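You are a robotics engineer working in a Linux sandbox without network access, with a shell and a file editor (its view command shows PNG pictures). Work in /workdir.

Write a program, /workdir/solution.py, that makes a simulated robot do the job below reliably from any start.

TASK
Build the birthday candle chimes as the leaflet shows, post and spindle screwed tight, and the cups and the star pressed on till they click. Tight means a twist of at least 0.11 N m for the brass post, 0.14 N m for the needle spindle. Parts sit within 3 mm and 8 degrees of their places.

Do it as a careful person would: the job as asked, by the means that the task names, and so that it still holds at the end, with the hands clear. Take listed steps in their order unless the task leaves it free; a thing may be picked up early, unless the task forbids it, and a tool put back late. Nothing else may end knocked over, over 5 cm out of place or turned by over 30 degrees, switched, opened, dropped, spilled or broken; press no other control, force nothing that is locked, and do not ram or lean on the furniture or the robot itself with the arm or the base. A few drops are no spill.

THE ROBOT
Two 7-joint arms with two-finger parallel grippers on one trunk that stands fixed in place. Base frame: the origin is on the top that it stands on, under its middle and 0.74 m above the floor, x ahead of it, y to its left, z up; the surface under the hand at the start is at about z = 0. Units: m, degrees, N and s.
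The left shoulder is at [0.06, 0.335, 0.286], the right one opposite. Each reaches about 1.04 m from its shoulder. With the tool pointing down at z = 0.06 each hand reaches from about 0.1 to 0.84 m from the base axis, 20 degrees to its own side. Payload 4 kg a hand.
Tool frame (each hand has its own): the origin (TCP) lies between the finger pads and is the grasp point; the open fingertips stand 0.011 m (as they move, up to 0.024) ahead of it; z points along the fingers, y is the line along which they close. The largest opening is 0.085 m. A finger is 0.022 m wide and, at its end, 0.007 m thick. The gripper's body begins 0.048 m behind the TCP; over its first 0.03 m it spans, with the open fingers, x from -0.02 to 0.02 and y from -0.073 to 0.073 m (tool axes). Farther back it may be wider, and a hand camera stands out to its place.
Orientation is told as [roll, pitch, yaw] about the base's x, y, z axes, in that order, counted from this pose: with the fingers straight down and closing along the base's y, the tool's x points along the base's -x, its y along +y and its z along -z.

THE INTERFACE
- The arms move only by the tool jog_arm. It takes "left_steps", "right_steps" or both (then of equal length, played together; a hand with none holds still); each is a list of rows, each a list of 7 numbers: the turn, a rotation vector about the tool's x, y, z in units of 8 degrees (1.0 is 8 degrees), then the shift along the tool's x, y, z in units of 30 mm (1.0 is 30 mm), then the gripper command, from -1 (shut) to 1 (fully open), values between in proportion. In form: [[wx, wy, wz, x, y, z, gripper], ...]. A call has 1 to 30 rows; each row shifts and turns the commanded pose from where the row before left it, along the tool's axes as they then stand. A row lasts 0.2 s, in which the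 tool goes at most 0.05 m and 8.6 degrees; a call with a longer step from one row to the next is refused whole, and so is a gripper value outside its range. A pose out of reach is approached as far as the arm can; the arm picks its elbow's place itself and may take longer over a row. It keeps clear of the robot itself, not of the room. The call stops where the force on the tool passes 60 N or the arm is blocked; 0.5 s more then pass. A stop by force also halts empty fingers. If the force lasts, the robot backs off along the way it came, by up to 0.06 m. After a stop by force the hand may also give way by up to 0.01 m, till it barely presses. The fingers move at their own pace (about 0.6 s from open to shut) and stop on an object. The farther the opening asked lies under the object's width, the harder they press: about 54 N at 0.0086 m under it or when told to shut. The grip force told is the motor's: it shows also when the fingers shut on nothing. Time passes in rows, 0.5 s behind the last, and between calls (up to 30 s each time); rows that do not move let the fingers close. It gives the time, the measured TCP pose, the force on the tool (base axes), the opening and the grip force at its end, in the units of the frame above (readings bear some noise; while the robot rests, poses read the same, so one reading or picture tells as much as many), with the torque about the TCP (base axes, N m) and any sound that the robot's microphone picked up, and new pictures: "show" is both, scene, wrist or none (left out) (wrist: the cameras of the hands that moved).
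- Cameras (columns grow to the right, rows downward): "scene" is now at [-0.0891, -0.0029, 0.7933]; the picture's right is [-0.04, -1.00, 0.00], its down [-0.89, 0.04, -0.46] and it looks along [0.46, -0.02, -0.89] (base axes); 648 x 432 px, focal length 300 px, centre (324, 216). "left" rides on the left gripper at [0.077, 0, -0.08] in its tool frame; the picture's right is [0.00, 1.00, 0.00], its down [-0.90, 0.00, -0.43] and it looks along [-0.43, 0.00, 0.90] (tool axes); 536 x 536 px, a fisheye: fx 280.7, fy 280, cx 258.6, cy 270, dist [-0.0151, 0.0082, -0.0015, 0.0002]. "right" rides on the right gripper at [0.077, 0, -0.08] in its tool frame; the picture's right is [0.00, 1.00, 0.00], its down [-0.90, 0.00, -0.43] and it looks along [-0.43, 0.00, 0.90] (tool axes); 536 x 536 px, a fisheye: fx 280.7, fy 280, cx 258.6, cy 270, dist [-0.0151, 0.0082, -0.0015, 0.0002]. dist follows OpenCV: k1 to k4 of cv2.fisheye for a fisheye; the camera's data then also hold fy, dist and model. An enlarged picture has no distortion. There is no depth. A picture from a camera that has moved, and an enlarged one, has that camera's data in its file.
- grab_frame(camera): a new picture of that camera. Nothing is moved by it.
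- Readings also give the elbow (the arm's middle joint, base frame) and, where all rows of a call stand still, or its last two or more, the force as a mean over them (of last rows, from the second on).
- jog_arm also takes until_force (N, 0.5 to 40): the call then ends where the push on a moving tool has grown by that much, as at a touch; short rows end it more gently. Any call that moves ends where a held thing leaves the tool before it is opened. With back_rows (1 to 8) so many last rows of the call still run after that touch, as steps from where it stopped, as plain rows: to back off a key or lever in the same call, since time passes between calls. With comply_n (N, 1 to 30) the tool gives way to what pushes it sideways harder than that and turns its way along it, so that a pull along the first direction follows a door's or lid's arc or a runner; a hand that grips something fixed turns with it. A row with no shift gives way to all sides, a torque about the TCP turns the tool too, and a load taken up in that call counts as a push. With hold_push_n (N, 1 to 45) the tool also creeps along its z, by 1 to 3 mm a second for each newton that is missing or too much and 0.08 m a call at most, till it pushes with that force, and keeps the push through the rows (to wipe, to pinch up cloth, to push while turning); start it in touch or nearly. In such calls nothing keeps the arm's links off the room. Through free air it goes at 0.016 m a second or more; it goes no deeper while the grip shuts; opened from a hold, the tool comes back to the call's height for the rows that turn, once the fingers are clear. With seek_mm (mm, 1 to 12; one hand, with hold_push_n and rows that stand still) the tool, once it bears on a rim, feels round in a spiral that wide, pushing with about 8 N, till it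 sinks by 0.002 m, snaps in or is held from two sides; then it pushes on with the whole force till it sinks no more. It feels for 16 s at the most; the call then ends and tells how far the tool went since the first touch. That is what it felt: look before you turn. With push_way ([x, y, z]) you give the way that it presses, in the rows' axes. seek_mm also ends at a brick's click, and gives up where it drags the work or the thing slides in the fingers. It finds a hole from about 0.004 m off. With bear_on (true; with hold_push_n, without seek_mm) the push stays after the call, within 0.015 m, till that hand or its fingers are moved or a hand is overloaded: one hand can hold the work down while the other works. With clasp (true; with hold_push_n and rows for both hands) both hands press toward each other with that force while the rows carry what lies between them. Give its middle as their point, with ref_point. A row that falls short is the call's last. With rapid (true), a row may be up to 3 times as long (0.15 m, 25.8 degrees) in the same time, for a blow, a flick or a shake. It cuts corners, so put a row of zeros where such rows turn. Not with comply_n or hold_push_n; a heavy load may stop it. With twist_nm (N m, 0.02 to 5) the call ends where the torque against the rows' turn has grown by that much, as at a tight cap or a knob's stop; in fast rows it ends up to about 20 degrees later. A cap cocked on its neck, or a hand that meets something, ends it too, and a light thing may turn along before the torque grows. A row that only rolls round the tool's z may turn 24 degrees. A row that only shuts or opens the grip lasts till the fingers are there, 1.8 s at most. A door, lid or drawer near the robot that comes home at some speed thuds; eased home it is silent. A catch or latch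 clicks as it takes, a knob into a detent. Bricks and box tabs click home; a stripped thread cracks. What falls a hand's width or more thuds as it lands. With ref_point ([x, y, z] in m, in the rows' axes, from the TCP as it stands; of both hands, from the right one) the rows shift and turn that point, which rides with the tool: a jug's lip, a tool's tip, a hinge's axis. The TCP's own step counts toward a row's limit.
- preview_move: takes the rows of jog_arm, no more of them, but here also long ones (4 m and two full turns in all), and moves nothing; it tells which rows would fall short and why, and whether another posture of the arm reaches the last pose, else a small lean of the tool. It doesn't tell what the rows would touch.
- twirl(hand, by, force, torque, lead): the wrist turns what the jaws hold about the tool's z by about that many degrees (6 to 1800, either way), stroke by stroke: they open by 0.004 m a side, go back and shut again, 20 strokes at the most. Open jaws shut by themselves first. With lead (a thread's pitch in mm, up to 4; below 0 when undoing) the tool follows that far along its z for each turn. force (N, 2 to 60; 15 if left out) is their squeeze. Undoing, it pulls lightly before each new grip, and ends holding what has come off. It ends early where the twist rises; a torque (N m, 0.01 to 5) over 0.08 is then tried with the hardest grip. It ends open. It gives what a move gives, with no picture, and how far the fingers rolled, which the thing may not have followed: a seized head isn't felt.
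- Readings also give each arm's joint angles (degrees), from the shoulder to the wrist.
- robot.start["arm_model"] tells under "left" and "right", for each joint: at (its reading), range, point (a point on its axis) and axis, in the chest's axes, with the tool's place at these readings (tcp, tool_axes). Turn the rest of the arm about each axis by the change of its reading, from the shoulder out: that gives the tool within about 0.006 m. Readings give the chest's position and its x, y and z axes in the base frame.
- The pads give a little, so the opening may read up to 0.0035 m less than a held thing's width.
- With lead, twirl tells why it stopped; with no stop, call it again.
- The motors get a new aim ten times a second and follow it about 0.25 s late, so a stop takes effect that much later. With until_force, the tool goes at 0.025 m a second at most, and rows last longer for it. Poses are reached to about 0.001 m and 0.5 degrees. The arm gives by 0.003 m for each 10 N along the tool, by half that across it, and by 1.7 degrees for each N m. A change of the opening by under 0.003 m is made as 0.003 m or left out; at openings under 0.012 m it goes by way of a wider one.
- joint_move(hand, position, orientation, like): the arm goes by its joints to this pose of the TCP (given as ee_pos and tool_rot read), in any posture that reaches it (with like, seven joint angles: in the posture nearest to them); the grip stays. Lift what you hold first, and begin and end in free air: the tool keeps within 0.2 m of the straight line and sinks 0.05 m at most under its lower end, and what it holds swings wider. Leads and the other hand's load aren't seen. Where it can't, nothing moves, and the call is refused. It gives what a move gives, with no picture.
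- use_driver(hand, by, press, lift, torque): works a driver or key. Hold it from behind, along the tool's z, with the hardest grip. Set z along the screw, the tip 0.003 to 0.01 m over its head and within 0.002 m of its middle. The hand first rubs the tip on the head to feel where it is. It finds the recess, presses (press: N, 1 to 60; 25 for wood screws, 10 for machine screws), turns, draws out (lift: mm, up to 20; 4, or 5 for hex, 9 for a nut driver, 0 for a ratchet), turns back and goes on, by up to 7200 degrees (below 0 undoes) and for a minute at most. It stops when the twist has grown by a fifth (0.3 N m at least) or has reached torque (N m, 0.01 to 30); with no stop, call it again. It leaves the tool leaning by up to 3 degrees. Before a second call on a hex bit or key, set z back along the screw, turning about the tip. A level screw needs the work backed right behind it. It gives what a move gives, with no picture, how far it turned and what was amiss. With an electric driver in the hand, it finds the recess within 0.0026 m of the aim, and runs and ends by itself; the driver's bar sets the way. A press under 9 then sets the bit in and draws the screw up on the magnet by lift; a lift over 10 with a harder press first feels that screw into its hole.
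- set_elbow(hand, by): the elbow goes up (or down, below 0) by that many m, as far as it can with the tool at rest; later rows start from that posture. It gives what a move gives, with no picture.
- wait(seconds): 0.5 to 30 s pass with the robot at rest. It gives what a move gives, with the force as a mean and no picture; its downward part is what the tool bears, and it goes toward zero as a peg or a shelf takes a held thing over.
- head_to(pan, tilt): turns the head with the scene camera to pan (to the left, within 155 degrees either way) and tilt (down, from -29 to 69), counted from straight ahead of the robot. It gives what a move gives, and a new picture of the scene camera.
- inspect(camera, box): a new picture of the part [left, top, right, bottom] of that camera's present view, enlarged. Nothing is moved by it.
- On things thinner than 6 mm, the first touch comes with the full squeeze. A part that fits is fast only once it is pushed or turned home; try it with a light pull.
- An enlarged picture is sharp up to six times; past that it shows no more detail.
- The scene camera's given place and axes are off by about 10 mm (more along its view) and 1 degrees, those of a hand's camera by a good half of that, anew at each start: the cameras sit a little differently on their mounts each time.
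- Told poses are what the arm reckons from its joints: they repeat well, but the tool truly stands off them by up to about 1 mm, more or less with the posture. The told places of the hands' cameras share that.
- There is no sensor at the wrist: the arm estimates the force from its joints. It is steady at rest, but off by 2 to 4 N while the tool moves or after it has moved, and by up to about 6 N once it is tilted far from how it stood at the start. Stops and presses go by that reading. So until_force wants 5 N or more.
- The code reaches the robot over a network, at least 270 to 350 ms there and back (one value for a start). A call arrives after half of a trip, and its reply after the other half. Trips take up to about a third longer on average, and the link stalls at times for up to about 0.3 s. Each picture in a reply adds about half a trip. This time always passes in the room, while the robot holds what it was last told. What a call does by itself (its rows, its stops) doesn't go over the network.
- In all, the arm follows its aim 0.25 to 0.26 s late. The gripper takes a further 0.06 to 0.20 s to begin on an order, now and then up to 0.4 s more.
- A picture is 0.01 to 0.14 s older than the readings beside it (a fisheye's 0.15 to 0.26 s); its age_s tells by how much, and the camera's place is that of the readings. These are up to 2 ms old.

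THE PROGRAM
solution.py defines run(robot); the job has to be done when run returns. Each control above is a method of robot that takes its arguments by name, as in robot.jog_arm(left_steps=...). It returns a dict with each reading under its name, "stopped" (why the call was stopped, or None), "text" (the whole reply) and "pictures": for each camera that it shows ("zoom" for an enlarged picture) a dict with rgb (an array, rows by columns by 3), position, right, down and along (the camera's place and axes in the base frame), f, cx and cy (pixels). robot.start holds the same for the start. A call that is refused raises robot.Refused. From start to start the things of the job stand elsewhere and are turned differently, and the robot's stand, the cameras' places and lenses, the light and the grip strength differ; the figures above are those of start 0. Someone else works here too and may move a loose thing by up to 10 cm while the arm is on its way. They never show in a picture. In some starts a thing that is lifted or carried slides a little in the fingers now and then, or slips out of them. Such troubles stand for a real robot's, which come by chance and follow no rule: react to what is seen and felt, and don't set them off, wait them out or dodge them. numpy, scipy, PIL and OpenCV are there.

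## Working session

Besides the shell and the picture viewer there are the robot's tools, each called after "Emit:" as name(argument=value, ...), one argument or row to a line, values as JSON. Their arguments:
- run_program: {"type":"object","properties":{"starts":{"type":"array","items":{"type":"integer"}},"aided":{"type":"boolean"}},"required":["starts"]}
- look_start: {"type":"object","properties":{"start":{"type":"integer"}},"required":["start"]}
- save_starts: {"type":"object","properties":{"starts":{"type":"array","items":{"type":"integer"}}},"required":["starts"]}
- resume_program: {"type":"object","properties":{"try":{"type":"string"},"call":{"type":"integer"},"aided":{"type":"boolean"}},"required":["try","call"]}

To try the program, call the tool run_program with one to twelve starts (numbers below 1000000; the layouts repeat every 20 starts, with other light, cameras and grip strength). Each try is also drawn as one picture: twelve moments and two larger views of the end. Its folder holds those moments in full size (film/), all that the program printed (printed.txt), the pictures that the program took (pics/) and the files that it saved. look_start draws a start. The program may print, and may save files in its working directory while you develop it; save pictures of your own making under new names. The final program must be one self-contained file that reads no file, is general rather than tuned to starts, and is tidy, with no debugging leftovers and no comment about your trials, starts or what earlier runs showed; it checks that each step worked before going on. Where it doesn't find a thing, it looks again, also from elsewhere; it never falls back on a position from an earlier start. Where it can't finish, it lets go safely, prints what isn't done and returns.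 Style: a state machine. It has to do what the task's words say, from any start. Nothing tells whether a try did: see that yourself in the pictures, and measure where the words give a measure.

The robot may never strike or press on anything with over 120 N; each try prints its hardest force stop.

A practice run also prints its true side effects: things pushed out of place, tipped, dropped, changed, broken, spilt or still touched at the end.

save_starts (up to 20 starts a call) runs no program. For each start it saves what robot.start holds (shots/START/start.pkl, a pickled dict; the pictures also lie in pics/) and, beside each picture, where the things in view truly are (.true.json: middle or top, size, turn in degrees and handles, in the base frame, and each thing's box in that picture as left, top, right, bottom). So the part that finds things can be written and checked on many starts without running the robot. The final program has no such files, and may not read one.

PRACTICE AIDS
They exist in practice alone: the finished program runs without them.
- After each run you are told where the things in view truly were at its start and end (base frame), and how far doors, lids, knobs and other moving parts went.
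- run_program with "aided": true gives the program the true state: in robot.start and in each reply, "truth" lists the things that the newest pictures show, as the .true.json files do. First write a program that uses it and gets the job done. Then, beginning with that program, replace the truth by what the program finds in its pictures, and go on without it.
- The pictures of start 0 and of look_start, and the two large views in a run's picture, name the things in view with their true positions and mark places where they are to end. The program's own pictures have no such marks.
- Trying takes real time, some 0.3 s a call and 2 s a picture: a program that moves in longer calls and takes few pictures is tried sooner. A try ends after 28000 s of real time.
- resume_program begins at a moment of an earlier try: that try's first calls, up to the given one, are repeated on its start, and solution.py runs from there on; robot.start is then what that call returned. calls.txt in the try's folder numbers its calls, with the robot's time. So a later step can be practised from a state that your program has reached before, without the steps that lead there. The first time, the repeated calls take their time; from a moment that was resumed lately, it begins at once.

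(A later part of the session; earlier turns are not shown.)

```bash
cd /workdir; ls; ls dev dev/src; wc -l dev/src/*; cat dev/src/a_head* dev/src/b_shapes* dev/src/c_parts*
```

```text
dev
layouts.txt
pics
runs
shots
solution.py
start0
dev:
base.py
both.sh
build.py
cal0.py
calls.py
data.py
ed.py
fix0.pkl
fixes.pkl
found.pkl
geo.py
geo2.py
geo3.py
harness.py
jumps.py
lib0.py
lib1.py
logs.py
mock.py
models1.py
mont.py
old_solution.py
recorder.py
selfcol.py
shapefit.py
src
src_020
src_021
src_ctx3
src_ctx4
survey_exp.py
tr.py
tr2.py
travel.py
trouble.py
true_poses.pkl
twists.py
v0.py
view.py

dev/src:
a_head.py
b_shapes.py
c_parts.py
d_vision.py
e_fit.py
f_search.py
g_hand.py
h_plan.py
i_job.py
  100 dev/src/a_head.py
  150 dev/src/b_shapes.py
  148 dev/src/c_parts.py
   70 dev/src/d_vision.py
  110 dev/src/e_fit.py
  190 dev/src/f_search.py
  356 dev/src/g_hand.py
  214 dev/src/h_plan.py
  539 dev/src/i_job.py
 1877 total
"""Builds the birthday candle chimes.

The hand cameras find each part by matching its outline. A planner picks a grasp that is clear of
the surroundings both where the part lies and where it goes. A state machine works through the
leaflet's steps and checks each of them before it goes on.

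Poses are 4 x 4 matrices in the base frame, in metres. Shapes are written in millimetres, with z
up from the part's foot.
"""
import contextlib
import copy
import functools
import itertools
import math
import re
from collections import namedtuple
from dataclasses import dataclass, field
from enum import Enum

import cv2
import numpy as np
from numpy.linalg import inv, norm
from scipy.optimize import least_squares
from scipy.spatial.transform import Rotation

MM = 0.001
X, Y, Z = np.eye(3)
HERE = np.eye(4)
DOWN = np.diag([-1.0, 1, -1, 1])


# Poses

def rot(axes, degrees):
    return Rotation.from_euler(axes, degrees, degrees=True).as_matrix()


def frame(place=(0, 0, 0), turn=HERE[:3, :3]):
    pose = np.eye(4)
    pose[:3, :3], pose[:3, 3] = turn, place
    return pose


def turned(axes, degrees):
    return frame(turn=rot(axes, degrees))


def apply(pose, points):
    return np.asarray(points) @ pose[:3, :3].T + pose[:3, 3]


def unit(vectors):
    return vectors / (norm(vectors, axis=-1, keepdims=True) + 1e-12)


def raised(pose, height):
    return frame(height * Z) @ pose


def nudge(pose, twist):
    """The pose shifted and turned about its own origin, along the axes it is given in."""
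    return frame(pose[:3, 3] + twist[:3], Rotation.from_rotvec(twist[3:]).as_matrix() @ pose[:3, :3])


def between(a, b):
    """The twist that nudges pose a into pose b."""
    return np.r_[b[:3, 3] - a[:3, 3], Rotation.from_matrix(b[:3, :3] @ a[:3, :3].T).as_rotvec()]


def wrap(degrees, period=360):
    return (degrees + period / 2) % period - period / 2


def heading(vector):
    return np.degrees(np.arctan2(vector[1], vector[0]))


def angle(a, b):
    return np.degrees(np.arctan2(norm(np.cross(a, b), axis=-1), (a * b).sum(-1)))


def swing(a, b):
    """The least turn, as a rotation vector, that takes direction a to direction b."""
    return unit(np.cross(a, b)) * np.radians(angle(a, b))


def tipped(pose, a, b):
    """The pose with the least turn about its origin that takes direction a to direction b."""
    return nudge(pose, np.r_[0, 0, 0, swing(a, b)])


def apart(a, b):
    """How many mm and degrees two poses differ by."""
    twist = between(a, b)
    return norm(twist[:3]) / MM, np.degrees(norm(twist[3:]))


def ring(radius, degrees):
    turn = np.radians(degrees)
    return np.c_[radius * np.cos(turn), radius * np.sin(turn)]


# Shapes

def along_lines(starts, ends, gap):
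    """Points about a gap apart on the lines, and the direction of the line at each."""
    counts = np.ceil(norm(ends - starts, axis=1) / gap).astype(int)
    line = np.repeat(np.arange(len(counts)), counts)
    share = (np.arange(len(line)) - (np.cumsum(counts) - counts)[line] + 0.5) / counts[line]
    spans = (ends - starts)[line]
    return starts[line] + share[:, None] * spans, unit(spans)


def on_circles(radii, heights, gap):
    """Points about a gap apart on circles about z, their outward directions and their circles."""
    counts = np.where(radii > 0, np.clip(2 * np.pi * radii / gap, 8, 240), 0).astype(int)
    circle = np.repeat(np.arange(len(counts)), counts)
    turn = 2 * np.pi * (np.arange(len(circle)) - (np.cumsum(counts) - counts)[circle]) / counts[circle]
    outward = np.c_[np.cos(turn), np.sin(turn), 0 * turn]
    return outward * radii[circle, None] + heights[circle, None] * Z, outward, circle


def through_box(points, eye, low, high):
    """Where the sight lines from the points to the eye enter and leave a box, and their directions."""
    ways = unit(eye - points) + 1e-12
    a, b = (low - points) / ways, (high - points) / ways
    near = np.maximum(np.minimum(a, b).max(-1), 0.4 * MM)
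    far = np.minimum(np.maximum(a, b).min(-1), norm(eye - points, axis=-1))
    return near, far, ways


class Solid:
    """A body made from a flat outline. It lies between the corners low and high of its own frame."""
    CELL = 0.2 * MM

    def __init__(self, outline, pose, low, high):
        self.pose, self.back, self.low, self.high = pose, inv(pose), low, high
        self.corner = outline.min(0) - 4 * self.CELL
        cells = (outline - self.corner) / self.CELL
        mask = np.zeros((cells.max(0)[::-1] + 5).astype(int), np.uint8)
        cv2.fillPoly(mask, [np.round(cells * 16).astype(np.int32)], 1, shift=4)
        self.mask = cv2.erode(mask, np.ones((3, 3), np.uint8)) > 0

    def in_outline(self, a, b):
        column = np.clip((a - self.corner[0]) / self.CELL + 0.5, 0, self.mask.shape[1] - 1)
        row = np.clip((b - self.corner[1]) / self.CELL + 0.5, 0, self.mask.shape[0] - 1)
        return self.mask[row.astype(int), column.astype(int)]

    def hides(self, points, eye):
        points = apply(self.back, points)
        near, far, ways = through_box(points, apply(self.back, eye), self.low, self.high)
        hit = far > near
        if hit.any():
            near, depth = near[hit, None], (far - near)[hit, None]
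            steps = near + depth * np.linspace(0.01, 0.99, int(np.clip(depth.max() / MM, 3, 40)))
            hit[hit] = self.inside(points[hit, None] + steps[..., None] * ways[hit, None]).any(1)
        return hit


class Lathe(Solid):
    """A turned body. Its profile of (radius, height) runs out along the foot, up, and in again."""

    def __init__(self, profile, pose=HERE):
        self.profile = np.array(profile) * MM
        (_, bottom), (radius, top) = self.profile.min(0), self.profile.max(0)
        outline = np.vstack([self.profile, self.profile[::-1] * [-1, 1]])
        super().__init__(outline, pose, np.array([-radius, -radius, bottom]), np.array([radius, radius, top]))
        self.normals = unit(np.diff(self.profile, axis=0))[:, ::-1] * [1, -1]
        self.sharp = (self.normals[1:] * self.normals[:-1]).sum(1) < np.cos(np.radians(33))

    def inside(self, points):
        return self.in_outline(np.hypot(points[..., 0], points[..., 1]), points[..., 2])

    def edges(self, eye, gap):
        points, outward, circle = on_circles(*self.profile[1:-1].T, gap)
        sight = np.c_[((eye - points) * outward).sum(1), eye[2] - points[:, 2]]
        before, after = ((sight * self.normals[circle + k]).sum(1) > 0 for k in (0, 1))
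        shown = np.where(self.sharp[circle], before | after, before != after)
        level = (self.profile[:-1] * self.normals).sum(1) - self.normals[:, 1] * eye[2]
        cosine = level / (self.normals[:, 0] * np.hypot(eye[0], eye[1]) + 1e-12)
        sides = np.tile(np.flatnonzero(np.abs(cosine) < 1), 2)
        turn = heading(eye) + np.degrees(np.arccos(cosine[sides])) * np.repeat([-1, 1], len(sides) // 2)
        ends = (np.c_[ring(self.profile[k, 0], turn), self.profile[k, 1]] for k in (sides, sides + 1))
        flanks, ways = along_lines(*ends, gap)
        return np.vstack([points[shown], flanks]), np.vstack([np.cross(Z, outward[shown]), ways])

    def surface(self, gap):
        section = np.vstack([self.profile, along_lines(self.profile[:-1], self.profile[1:], gap)[0]])
        return on_circles(*section.T, gap)[0]


class Prism(Solid):
    """A plate with an outline of (x, y) between two heights."""

    def __init__(self, outline, bottom, top, pose=HERE):
        outline = np.array(outline) * MM
        super().__init__(outline, pose, np.r_[outline.min(0), bottom * MM], np.r_[outline.max(0), top * MM])
        lower, upper = (np.c_[outline, np.full(len(outline), z * MM)] for z in (bottom, top))
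        lines = [(upper, np.roll(upper, 1, 0))]
        if top - bottom > 1:
            lines += [(lower, np.roll(lower, 1, 0)), (lower, upper)]
        self.starts, self.ends = map(np.vstack, zip(*lines))

    def inside(self, points):
        return self.in_outline(points[..., 0], points[..., 1]) & (
            np.abs(2 * points[..., 2] - self.low[2] - self.high[2]) < self.high[2] - self.low[2] - self.CELL)

    def edges(self, eye, gap):
        return along_lines(self.starts, self.ends, gap)

    def surface(self, gap):
        x, y = np.mgrid[self.low[0] + gap / 2:self.high[0]:gap, self.low[1] + gap / 2:self.high[1]:gap]
        x, y = x[self.in_outline(x, y)], y[self.in_outline(x, y)]
        faces = [np.c_[x, y, np.full(len(x), z)] for z in (self.low[2], self.high[2])]
        return np.vstack([self.starts, self.edges(None, gap)[0], *faces])


class Shape:
    """Solids that belong together."""

    def __init__(self, *solids):
        self.solids = solids
        self.points = np.vstack([apply(solid.pose, solid.surface(4 * MM)) for solid in solids])
        self.middle = (self.points.min(0) + self.points.max(0)) / 2
        self.radius = norm(self.points - self.middle, axis=1).max()

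    def hides(self, points, eye):
        hidden = np.zeros(len(points), bool)
        if (norm(np.cross(unit(points - eye), self.middle - eye), axis=1) < self.radius).any():
            for solid in self.solids:
                hidden[~hidden] = solid.hides(points[~hidden], eye)
        return hidden

    def edges(self, eye, gap):
        """Points on the outlines and creases that the eye sees, and the edge's direction at each."""
        found = []
        for solid in self.solids:
            points, ways = solid.edges(apply(solid.back, eye), gap)
            found.append((apply(solid.pose, points), ways @ solid.pose[:3, :3].T))
        points, ways = map(np.vstack, zip(*found))
        seen = ~self.hides(points, eye)
        return points[seen], ways[seen]


def oblong(length, width):
    return np.array([(-1, -1), (1, -1), (1, 1), (-1, 1)]) * (length / 2, width / 2)


def at(x, y, z=0):
    return frame(np.array([x, y, z]) * MM)


# The parts

Grip = namedtuple("Grip", "low high width squeeze turns", defaults=[range(0, 360, 15)])
Grip.__doc__ = """The stretch of a part's axis that the pads close on, its width there and how much less to open,
in mm, and the turns about the axis at which the fingers may close."""


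@dataclass(eq=False)
class Kind:
    name: str
    shape: Shape
    count: int = 1
    tints: tuple = ()
    usual: tuple = ((0, 0),)  # roll and pitch of the ways it lies in the kit
    rests: tuple = ((0, 0),)  # roll and pitch of the ways it can lie on a flat top
    holder: float = 0  # the height at which it stands in its holder, in mm
    period: float = 0  # the turn about z after which it looks the same; 0 for a turned part
    grip: Grip = None


BRASS, COPPER, RED, WHITE, BLUE = range(5)
HOLES = [at(*place) for place in ring(60, [45, 135, 225, 315])]
PINS = [at(44, 0), at(-44, 0)]
VANE = [(7, -2.1), (58.3, -17.2), (64.4, 0), (58.3, 17.2), (7, 2.1)]
STRIKER = [(0, 0), (1.3, 0.3), (2.2, 1.3), (2.5, 2.5), (2.2, 3.7), (1.3, 4.7), (0, 5)]

BASE = Kind("base", Shape(
    Lathe([(0, 0), (85, 0), (85, 20.5), (84.6, 21.6), (83.5, 22), (0, 22)]),
    Lathe([(0, 22), (14, 22), (14, 26), (3, 26), (3, 37), (2, 38), (0, 38)]),
    *(Lathe([(0, 21.9), (6, 22), (0, 22.1)], hole) for hole in HOLES)),
    tints=(BLUE,), period=90)
POST = Kind("post", Shape(
    Lathe([(0, 0), (11, 0), (11, 18), (6.5, 18), (6.5, 67), (11, 67), (11, 80), (3, 80), (3, 96), (2, 97), (0, 97)])),
    tints=(BRASS,), rests=((0, 0), (0, 90)), holder=12, grip=Grip(67, 80, 22, 6))
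CUP = Kind("cup", Shape(
    Lathe([(0, 0), (3.7, 0), (5, 1.3), (5, 12), (18, 12), (18, 13.5), (10, 13.5), (10, 33), (8.3, 33), (7, 31.7),
           (7, 14), (0, 14)])),
    count=4, tints=(BRASS,), usual=((0, 0), (0, 41)), rests=((0, 0), (0, 41), (0, 112), (0, 180)),
    grip=Grip(14, 33, 20, 6))
CANDLE = Kind("candle", Shape(
    Lathe([(0, 0), (6.5, 0), (6.5, 74), (1.2, 82.7), (0, 83)])),
    count=4, tints=(RED,), rests=((0, 0), (0, 90)), holder=6, grip=Grip(48, 74, 13, 3))
BRACKET = Kind("bracket", Shape(
    Prism(oblong(103.5, 13.5), 0.5, 4.5),
    Lathe([(0, 1), (4.1, 1), (4.1, 0), (11, 0), (11, 8), (4.1, 8), (4.1, 1.1), (0, 1.1)]),
    *(Lathe([(0, 4.5), (6, 4.5), (6, 8), (2, 8), (2, 33.5), (0, 33.5)], pin) for pin in PINS)),
    tints=(WHITE,), rests=((0, 0), (110, 0)), holder=22, period=180, grip=Grip(0, 8, 22, 6, (0, 180)))
SPINDLE = Kind("spindle", Shape(
    Lathe([(0, 0), (11, 0), (11, 18.3), (2.8, 18.3), (2.8, 84), (0.5, 88), (0, 88)])),
    tints=(BRASS, WHITE), usual=((0, 97),), rests=((0, 0), (0, 97)), grip=Grip(0, 18.3, 22, 7))
BELL = Kind("bell", Shape(
    Lathe([(0, 0), (18, 0), (18, 8), (16.6, 12.6), (12, 17), (3, 19.5), (2.7, 18.3), (2.7, 5), (0, 5)])),
    count=2, tints=(COPPER,), usual=((0, 0), (0, 24)), rests=((0, 0), (0, 165)), grip=Grip(0, 8, 36, 3.5))
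WHEEL = Kind("wheel", Shape(
    Lathe([(0, 52), (8, 52), (8, 86.5), (2.5, 86.5), (2.5, 94), (0, 94)]),
    *(Prism(VANE, -0.3, 0.3, at(0, 0, 61.5) @ turned("xz", [25, turn])) for turn in range(0, 360, 45)),
    *(Lathe(STRIKER, at(*place)) for place in ring(63, [45, 135, 225, 315]))),
    tints=(BRASS,), rests=((0, 0), (0, 155)), holder=18, period=90, grip=Grip(70, 86, 16, 6))
STAR = Kind("star", Shape(
    Prism(ring(np.tile([20, 9], 5), range(90, 450, 36)) + (0, 27.8), -2.8, 2.8, turned("x", 90)),
    Lathe([(0, 9), (2.6, 9), (2.6, 0), (7, 0), (7, 14), (4, 20), (0, 20)])),
    tints=(BRASS,), usual=((97, 0), (97, 25), (97, -25)), rests=((0, 0), (97, 0)), period=180,
    grip=Grip(10.5, 12.7, 23.6, 4.6, (90, 270)))

# The board's origin is under the bracket, the rack's in the middle of the row of candles.
BOARD = Kind("board", Shape(
    Prism(oblong(270, 225), 0, 12, at(65, 77.5)),
    *(Prism(oblong(8, 40), 12, 22, at(x, 0)) for x in (-37, 37)),
    *(Lathe([(0, 12), (2.5, 12), (2.5, top), (0, top)], at(x, y))
      for x, y, top in [(-45, 155, 22), (20, 75, 20), (100, 0, 26), (165, 0, 26), (120, 115, 92)])),
    period=360)
RACK = Kind("rack", Shape(
    Prism(oblong(240, 150), 0, 22, at(0, -40)),
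    *(Lathe([(0, 21.9), (5.7, 22), (0, 22.1)], at(x, -80)) for x in (-90, -30, 30, 90))),
    period=360)
SLABS = BASE, BOARD, RACK


@dataclass(eq=False)
class Step:
    """A step of the leaflet. Heights are in mm above the part's final place."""
    kind: Kind
    carrier: Kind
    places: list
    entry: float  # where the part first meets its carrier
    loose: float = 0  # where it sits till it is pressed or screwed home
    hold: Grip = None  # how it is held from above for that
    twist: float = 0  # the least twist of a tight thread, in N m


STEPS = [
    Step(POST, BASE, [at(0, 0, 26)], 12, 3, Grip(67, 80, 22, 3), 0.11),
    Step(CUP, BASE, [hole @ at(0, 0, 13) for hole in HOLES], 9, 1, Grip(14.5, 33, 20, 10)),
    Step(CANDLE, CUP, [at(0, 0, 14)], 19),
    Step(BRACKET, POST, [at(0, 0, 80)], 17),
    Step(SPINDLE, POST, [at(0, 0, 88)], 9, 6, Grip(36, 70, 5.8, 5.8), 0.14),
    Step(BELL, BRACKET, [pin @ at(0, 0, 8) for pin in PINS], 26),
    Step(WHEEL, SPINDLE, [at(0, 0, 14)], 22),
    Step(STAR, WHEEL, [at(0, 0, 86)], 8, 1, Grip(21.5, 45, 5.6, 5.6, (0, 180))),
]


class Seat(namedtuple("Seat", "step carrier number")):
    @property
    def pose(self):
        return self.carrier.pose @ self.step.places[self.number]


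@dataclass(eq=False)
class Thing:
    kind: Kind
    pose: np.ndarray
    seat: Seat = None
    fast: bool = False
    moves: int = 0  # how often it was laid elsewhere
    failures: list = field(default_factory=list)  # the grasps that went wrong

    @property
    def middle(self):
        return apply(self.pose, self.kind.shape.middle)

    @property
    def points(self):
        return apply(self.pose, self.kind.shape.points)


def joined(things):
    """The things as one shape, in the frame of the first."""
    solids = []
    for thing in things:
        for solid in map(copy.copy, thing.kind.shape.solids):
            solid.pose = inv(things[0].pose) @ thing.pose @ solid.pose
            solid.back = inv(solid.pose)
            solids.append(solid)
    return Shape(*solids)


def ground(things, points):
    """The height of the table, or of the slab that lies on it, under each point."""
    heights = np.zeros(points.shape[:-1])
    for thing in things:
        if thing.kind in SLABS:
            slab = thing.kind.shape.solids[0]
            local = apply(inv(thing.pose @ slab.pose), points) * [1.03, 1.03, 0] + slab.high[2] / 2 * Z
            heights = np.maximum(heights, slab.inside(local) * slab.high[2])
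    return heights
```

```bash
cd /workdir; cat dev/src/d_vision* dev/src/e_fit*
```

```text
# Seeing

def hidden(points, eye, bodies):
    """Which of the points the bodies, each a shape and its pose, hide from the eye."""
    behind = np.zeros(len(points), bool)
    for shape, pose in bodies:
        back = inv(pose)
        behind[~behind] = shape.hides(apply(back, points[~behind]), apply(back, eye))
    return behind


class View:
    """A pinhole picture and the pose of its camera: x right, y down, z along the view."""

    def __init__(self, rgb, pose, focal, centre, hiders=()):
        self.rgb, self.focal, self.centre, self.hiders = rgb, focal, np.array(centre), hiders
        self.pose, self.back, self.eye = pose, inv(pose), pose[:3, 3]
        self.size = np.array(rgb.shape[1::-1])
        self.gradients = {}

    def project(self, points):
        local = apply(self.back, points)
        return local[..., :2] / np.maximum(local[..., 2:], MM) * self.focal + self.centre

    def on_level(self, pixels, height):
        """The points at that height which the pixels show."""
        rays = np.c_[(pixels - self.centre) / self.focal, np.ones(len(pixels))] @ self.pose[:3, :3].T
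        return self.eye + rays * (height - self.eye[2]) / rays[:, 2:]

    def frames(self, points):
        pixels = self.project(points)
        return ((pixels > 3) & (pixels < self.size - 4)).all(-1)

    def sees(self, points, things):
        seen = self.frames(points)
        seen[seen] = ~hidden(points[seen], self.eye, [*self.hiders, *((thing.kind.shape, thing.pose) for thing in things)])
        return seen

    def gradient(self, blur):
        if blur not in self.gradients:
            lab = cv2.GaussianBlur(cv2.cvtColor(self.rgb.astype(np.float32) / 255, cv2.COLOR_RGB2Lab), (0, 0), blur)
            across, down = (cv2.Scharr(lab, -1, k, 1 - k, scale=blur / 32) for k in (1, 0))
            pairs = (across, across), (across, down), (down, down)
            self.gradients[blur] = np.dstack([np.einsum("ijk,ijk->ij", a, b) for a, b in pairs])
        return self.gradients[blur]


def edge_strength(tensor, nx, ny):
    """How much more the colour changes along the normal than across it."""
    xx, xy, yy = tensor[..., 0], tensor[..., 1], tensor[..., 2]
    along = np.maximum(xx * (nx * nx) + xy * (2 * nx * ny) + yy * (ny * ny), 0)
    return np.maximum(np.sqrt(along) - np.sqrt(np.maximum(xx + yy - along, 0)), 0)


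def from_above(views, low, high, pixel):
    """Pictures from one eye, joined into the straight-down view of the table between two corners."""
    eye = views[0].eye
    size = np.ceil((np.array(high) - low)[::-1] / pixel).astype(int)
    pose = frame(eye, np.c_[-Y, -X, -Z])
    joined = View(np.zeros((*size[::-1], 3), np.uint8), pose, eye[2] / pixel, (high - eye[:2])[::-1] / pixel)
    corners = np.array([(0, 0), (1, 0), (1, 1), (0, 1)], np.float32) * size.astype(np.float32)
    for view in sorted(views, key=lambda v: v.focal):
        warp = cv2.getPerspectiveTransform(view.project(joined.on_level(corners, 0)).astype(np.float32), corners)
        shrink = view.focal / joined.focal
        source = cv2.GaussianBlur(view.rgb, (0, 0), 0.35 * shrink) if shrink > 1.3 else view.rgb
        covered = cv2.warpPerspective(np.full(view.size[::-1], 255, np.uint8), warp, size) == 255
        joined.rgb[covered] = cv2.warpPerspective(source, warp, size)[covered]
    return joined


Fit = namedtuple("Fit", "pose information score")
FINE = 0.8 * MM


def known_to(shift, turn, axes=HERE, lever=(0, 0, 0)):
    """The information matrix of a pose known to so many mm and degrees, at a lever from its origin."""
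    change = np.eye(6)
    change[:3, 3:] = np.cross(np.eye(3), lever).T
    change = np.kron(np.eye(2), axes[:3, :3].T) @ change
    return change.T / np.r_[np.ones(3) * shift * MM, np.ones(3) * np.radians(turn)] ** 2 @ change


def loosened(information, shift, turn):
    return inv(inv(information) + inv(known_to(shift, turn)))


def find_edges(shape, pose, view, others, reach):
    """Looks for the picture's edges across those of the shape.

    Gives the edge points, how each moves in the picture, how far off the clearest edges lie there
    and how clear they are. Lengths in the picture are counted in units of the reach.
    """
    pixel = norm(apply(pose, shape.middle) - view.eye) / view.focal
    reach = max(reach / pixel, 3)
    points, ways = shape.edges(apply(inv(pose), view.eye), max(shape.radius / 20, 3 * pixel))
    points, ways = apply(pose, points), ways @ pose[:3, :3].T
    seen = view.sees(points, others) & (norm(np.cross(ways, unit(points - view.eye)), axis=1) > 0.25)
    points, ways = points[seen], ways[seen]
    if not len(points):
        return points, ways, np.zeros((0, 4)), np.zeros((0, 4))
    pixels, local = view.project(points), apply(view.back, points)
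    normals = unit(view.project(points + 0.1 * MM * ways) - pixels)[:, ::-1] * [1, -1]
    steps = np.linspace(-1, 1, int(np.clip(3 * reach, 13, 61)))
    probes = (pixels[:, None] + reach * steps[:, None] * normals[:, None]).astype(np.float32)
    tensor = cv2.remap(view.gradient(1.2 if reach < 25 else 2.4), probes, None, cv2.INTER_LINEAR)
    strength = edge_strength(tensor, normals[:, :1], normals[:, 1:])
    left, middle, right = strength[:, :-2], strength[:, 1:-1], strength[:, 2:]
    crests = middle * ((middle >= left) & (middle > right))
    best = np.arange(len(points))[:, None], np.argsort(-crests)[:, :4]
    share = (left - right)[best] / np.minimum((left - 2 * middle + right)[best], -1e-6) / 2
    offsets = steps[1 + best[1]] + np.clip(share, -0.5, 0.5) * (steps[1] - steps[0])
    slopes = np.c_[normals, -(normals * local[:, :2]).sum(1) / local[:, 2]] * view.focal / local[:, 2:] / reach
    return points, slopes @ view.pose[:3, :3].T, offsets, crests[best] ** 2 / (crests[best] ** 2 + 0.5)


def fit(shape, expected, prior, views, others=(), reach=4 * MM):
    """The pose near the expected one at which the shape's edges lie on those of the pictures.

    Each round follows many starts at once, since like edges lie side by side. The shape's size is
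    free by a little, so that it is not trusted too far as a sign of distance. The score is the
    share of the edges that were found.
    """
    pose, chance, votes = expected, np.random.default_rng(0), 60
    weights = np.diag([0] * 6 + [0.005 ** -2])
    weights[:6, :6] = prior
    for width in [reach, *np.geomspace(reach, FINE, 1 + math.ceil(math.log2(reach / FINE)))]:
        edges = [find_edges(shape, pose, view, others, width) for view in views]
        points, slopes, offsets, clear = map(np.concatenate, zip(*edges))
        if len(points) < 12:
            return Fit(expected, prior, 0)
        growth = (slopes * (points - apply(pose, shape.middle))).sum(1)
        jacobian = np.c_[slopes, np.cross(points - pose[:3, 3], slopes), growth]
        drift = np.r_[between(expected, pose), 0]
        scatter = np.linalg.cholesky(inv(weights + 25 * jacobian.T @ jacobian / len(points)))
        steps = chance.normal(size=(40, 7)) @ scatter.T * np.linspace(0, 1.5, 40)[:, None]
        for tolerance in np.geomspace(0.35, max(0.08, 0.3 * FINE / width), 7):
            misfit = offsets - (steps @ jacobian.T)[..., None]
            match = clear * np.exp(-0.5 * (misfit / tolerance) ** 2)
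            weighted = jacobian.T * match.max(2)[:, None] * votes / len(points) / tolerance ** 2
            normal = weighted @ jacobian + weights
            targets = offsets[np.arange(len(points)), match.argmax(2)]
            steps = np.linalg.solve(normal, weighted @ targets[..., None] - (weights @ drift)[:, None])[..., 0]
        scores = match.max(2).mean(1)
        best = np.argmax(votes * scores - ((steps + drift) @ weights * (steps + drift)).sum(1) / 2)
        pose = nudge(pose, steps[best, :6])
    return Fit(pose, inv(inv(normal[best])[:6, :6]), scores[best])


def camera_error(views, fits):
    """How a hand camera sits off its told pose, and the pose of the flat-lying thing it saw."""
    scales = [np.linalg.cholesky(loosened(found.information, 0.4, 0.06)).T for found in fits]

    def poses(guess):
        return nudge(HERE, guess[:6]), frame([*guess[6:8], 0], rot("z", guess[8]))

    def misfit(guess):
        error, pose = poses(guess)
        seen = [view.pose @ inv(error) @ view.back @ pose for view in views]
        return np.r_[guess[:3] / 0.01, guess[3:6] / 0.02,
                     np.ravel([scale @ between(f.pose, s) for scale, f, s in zip(scales, fits, seen)])]

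    first = fits[0].pose
    guess = np.r_[np.zeros(6), first[:2, 3], heading(first[:, 0])]
    return poses(least_squares(misfit, guess, x_scale=[MM] * 8 + [0.1], loss="soft_l1").x)


def calibration(views, base):
    """A camera's error and the base's pose from views of the base, and how well each view then shows it there."""
    error = HERE

    def fits(prior, reach):
        return [fit(BASE.shape, base, prior, [view], reach=reach * MM) for view in views]

    for prior, reach in (known_to(10, 1), 16), (known_to(5, 1), 3):
        more, base = camera_error(views, fits(prior, reach))
        views = [View(view.rgb, view.pose @ more, view.focal, view.centre, view.hiders) for view in views]
        error = error @ more
    return error, base, [found.score for found in fits(known_to(0.3, 0.2), 1)]
```

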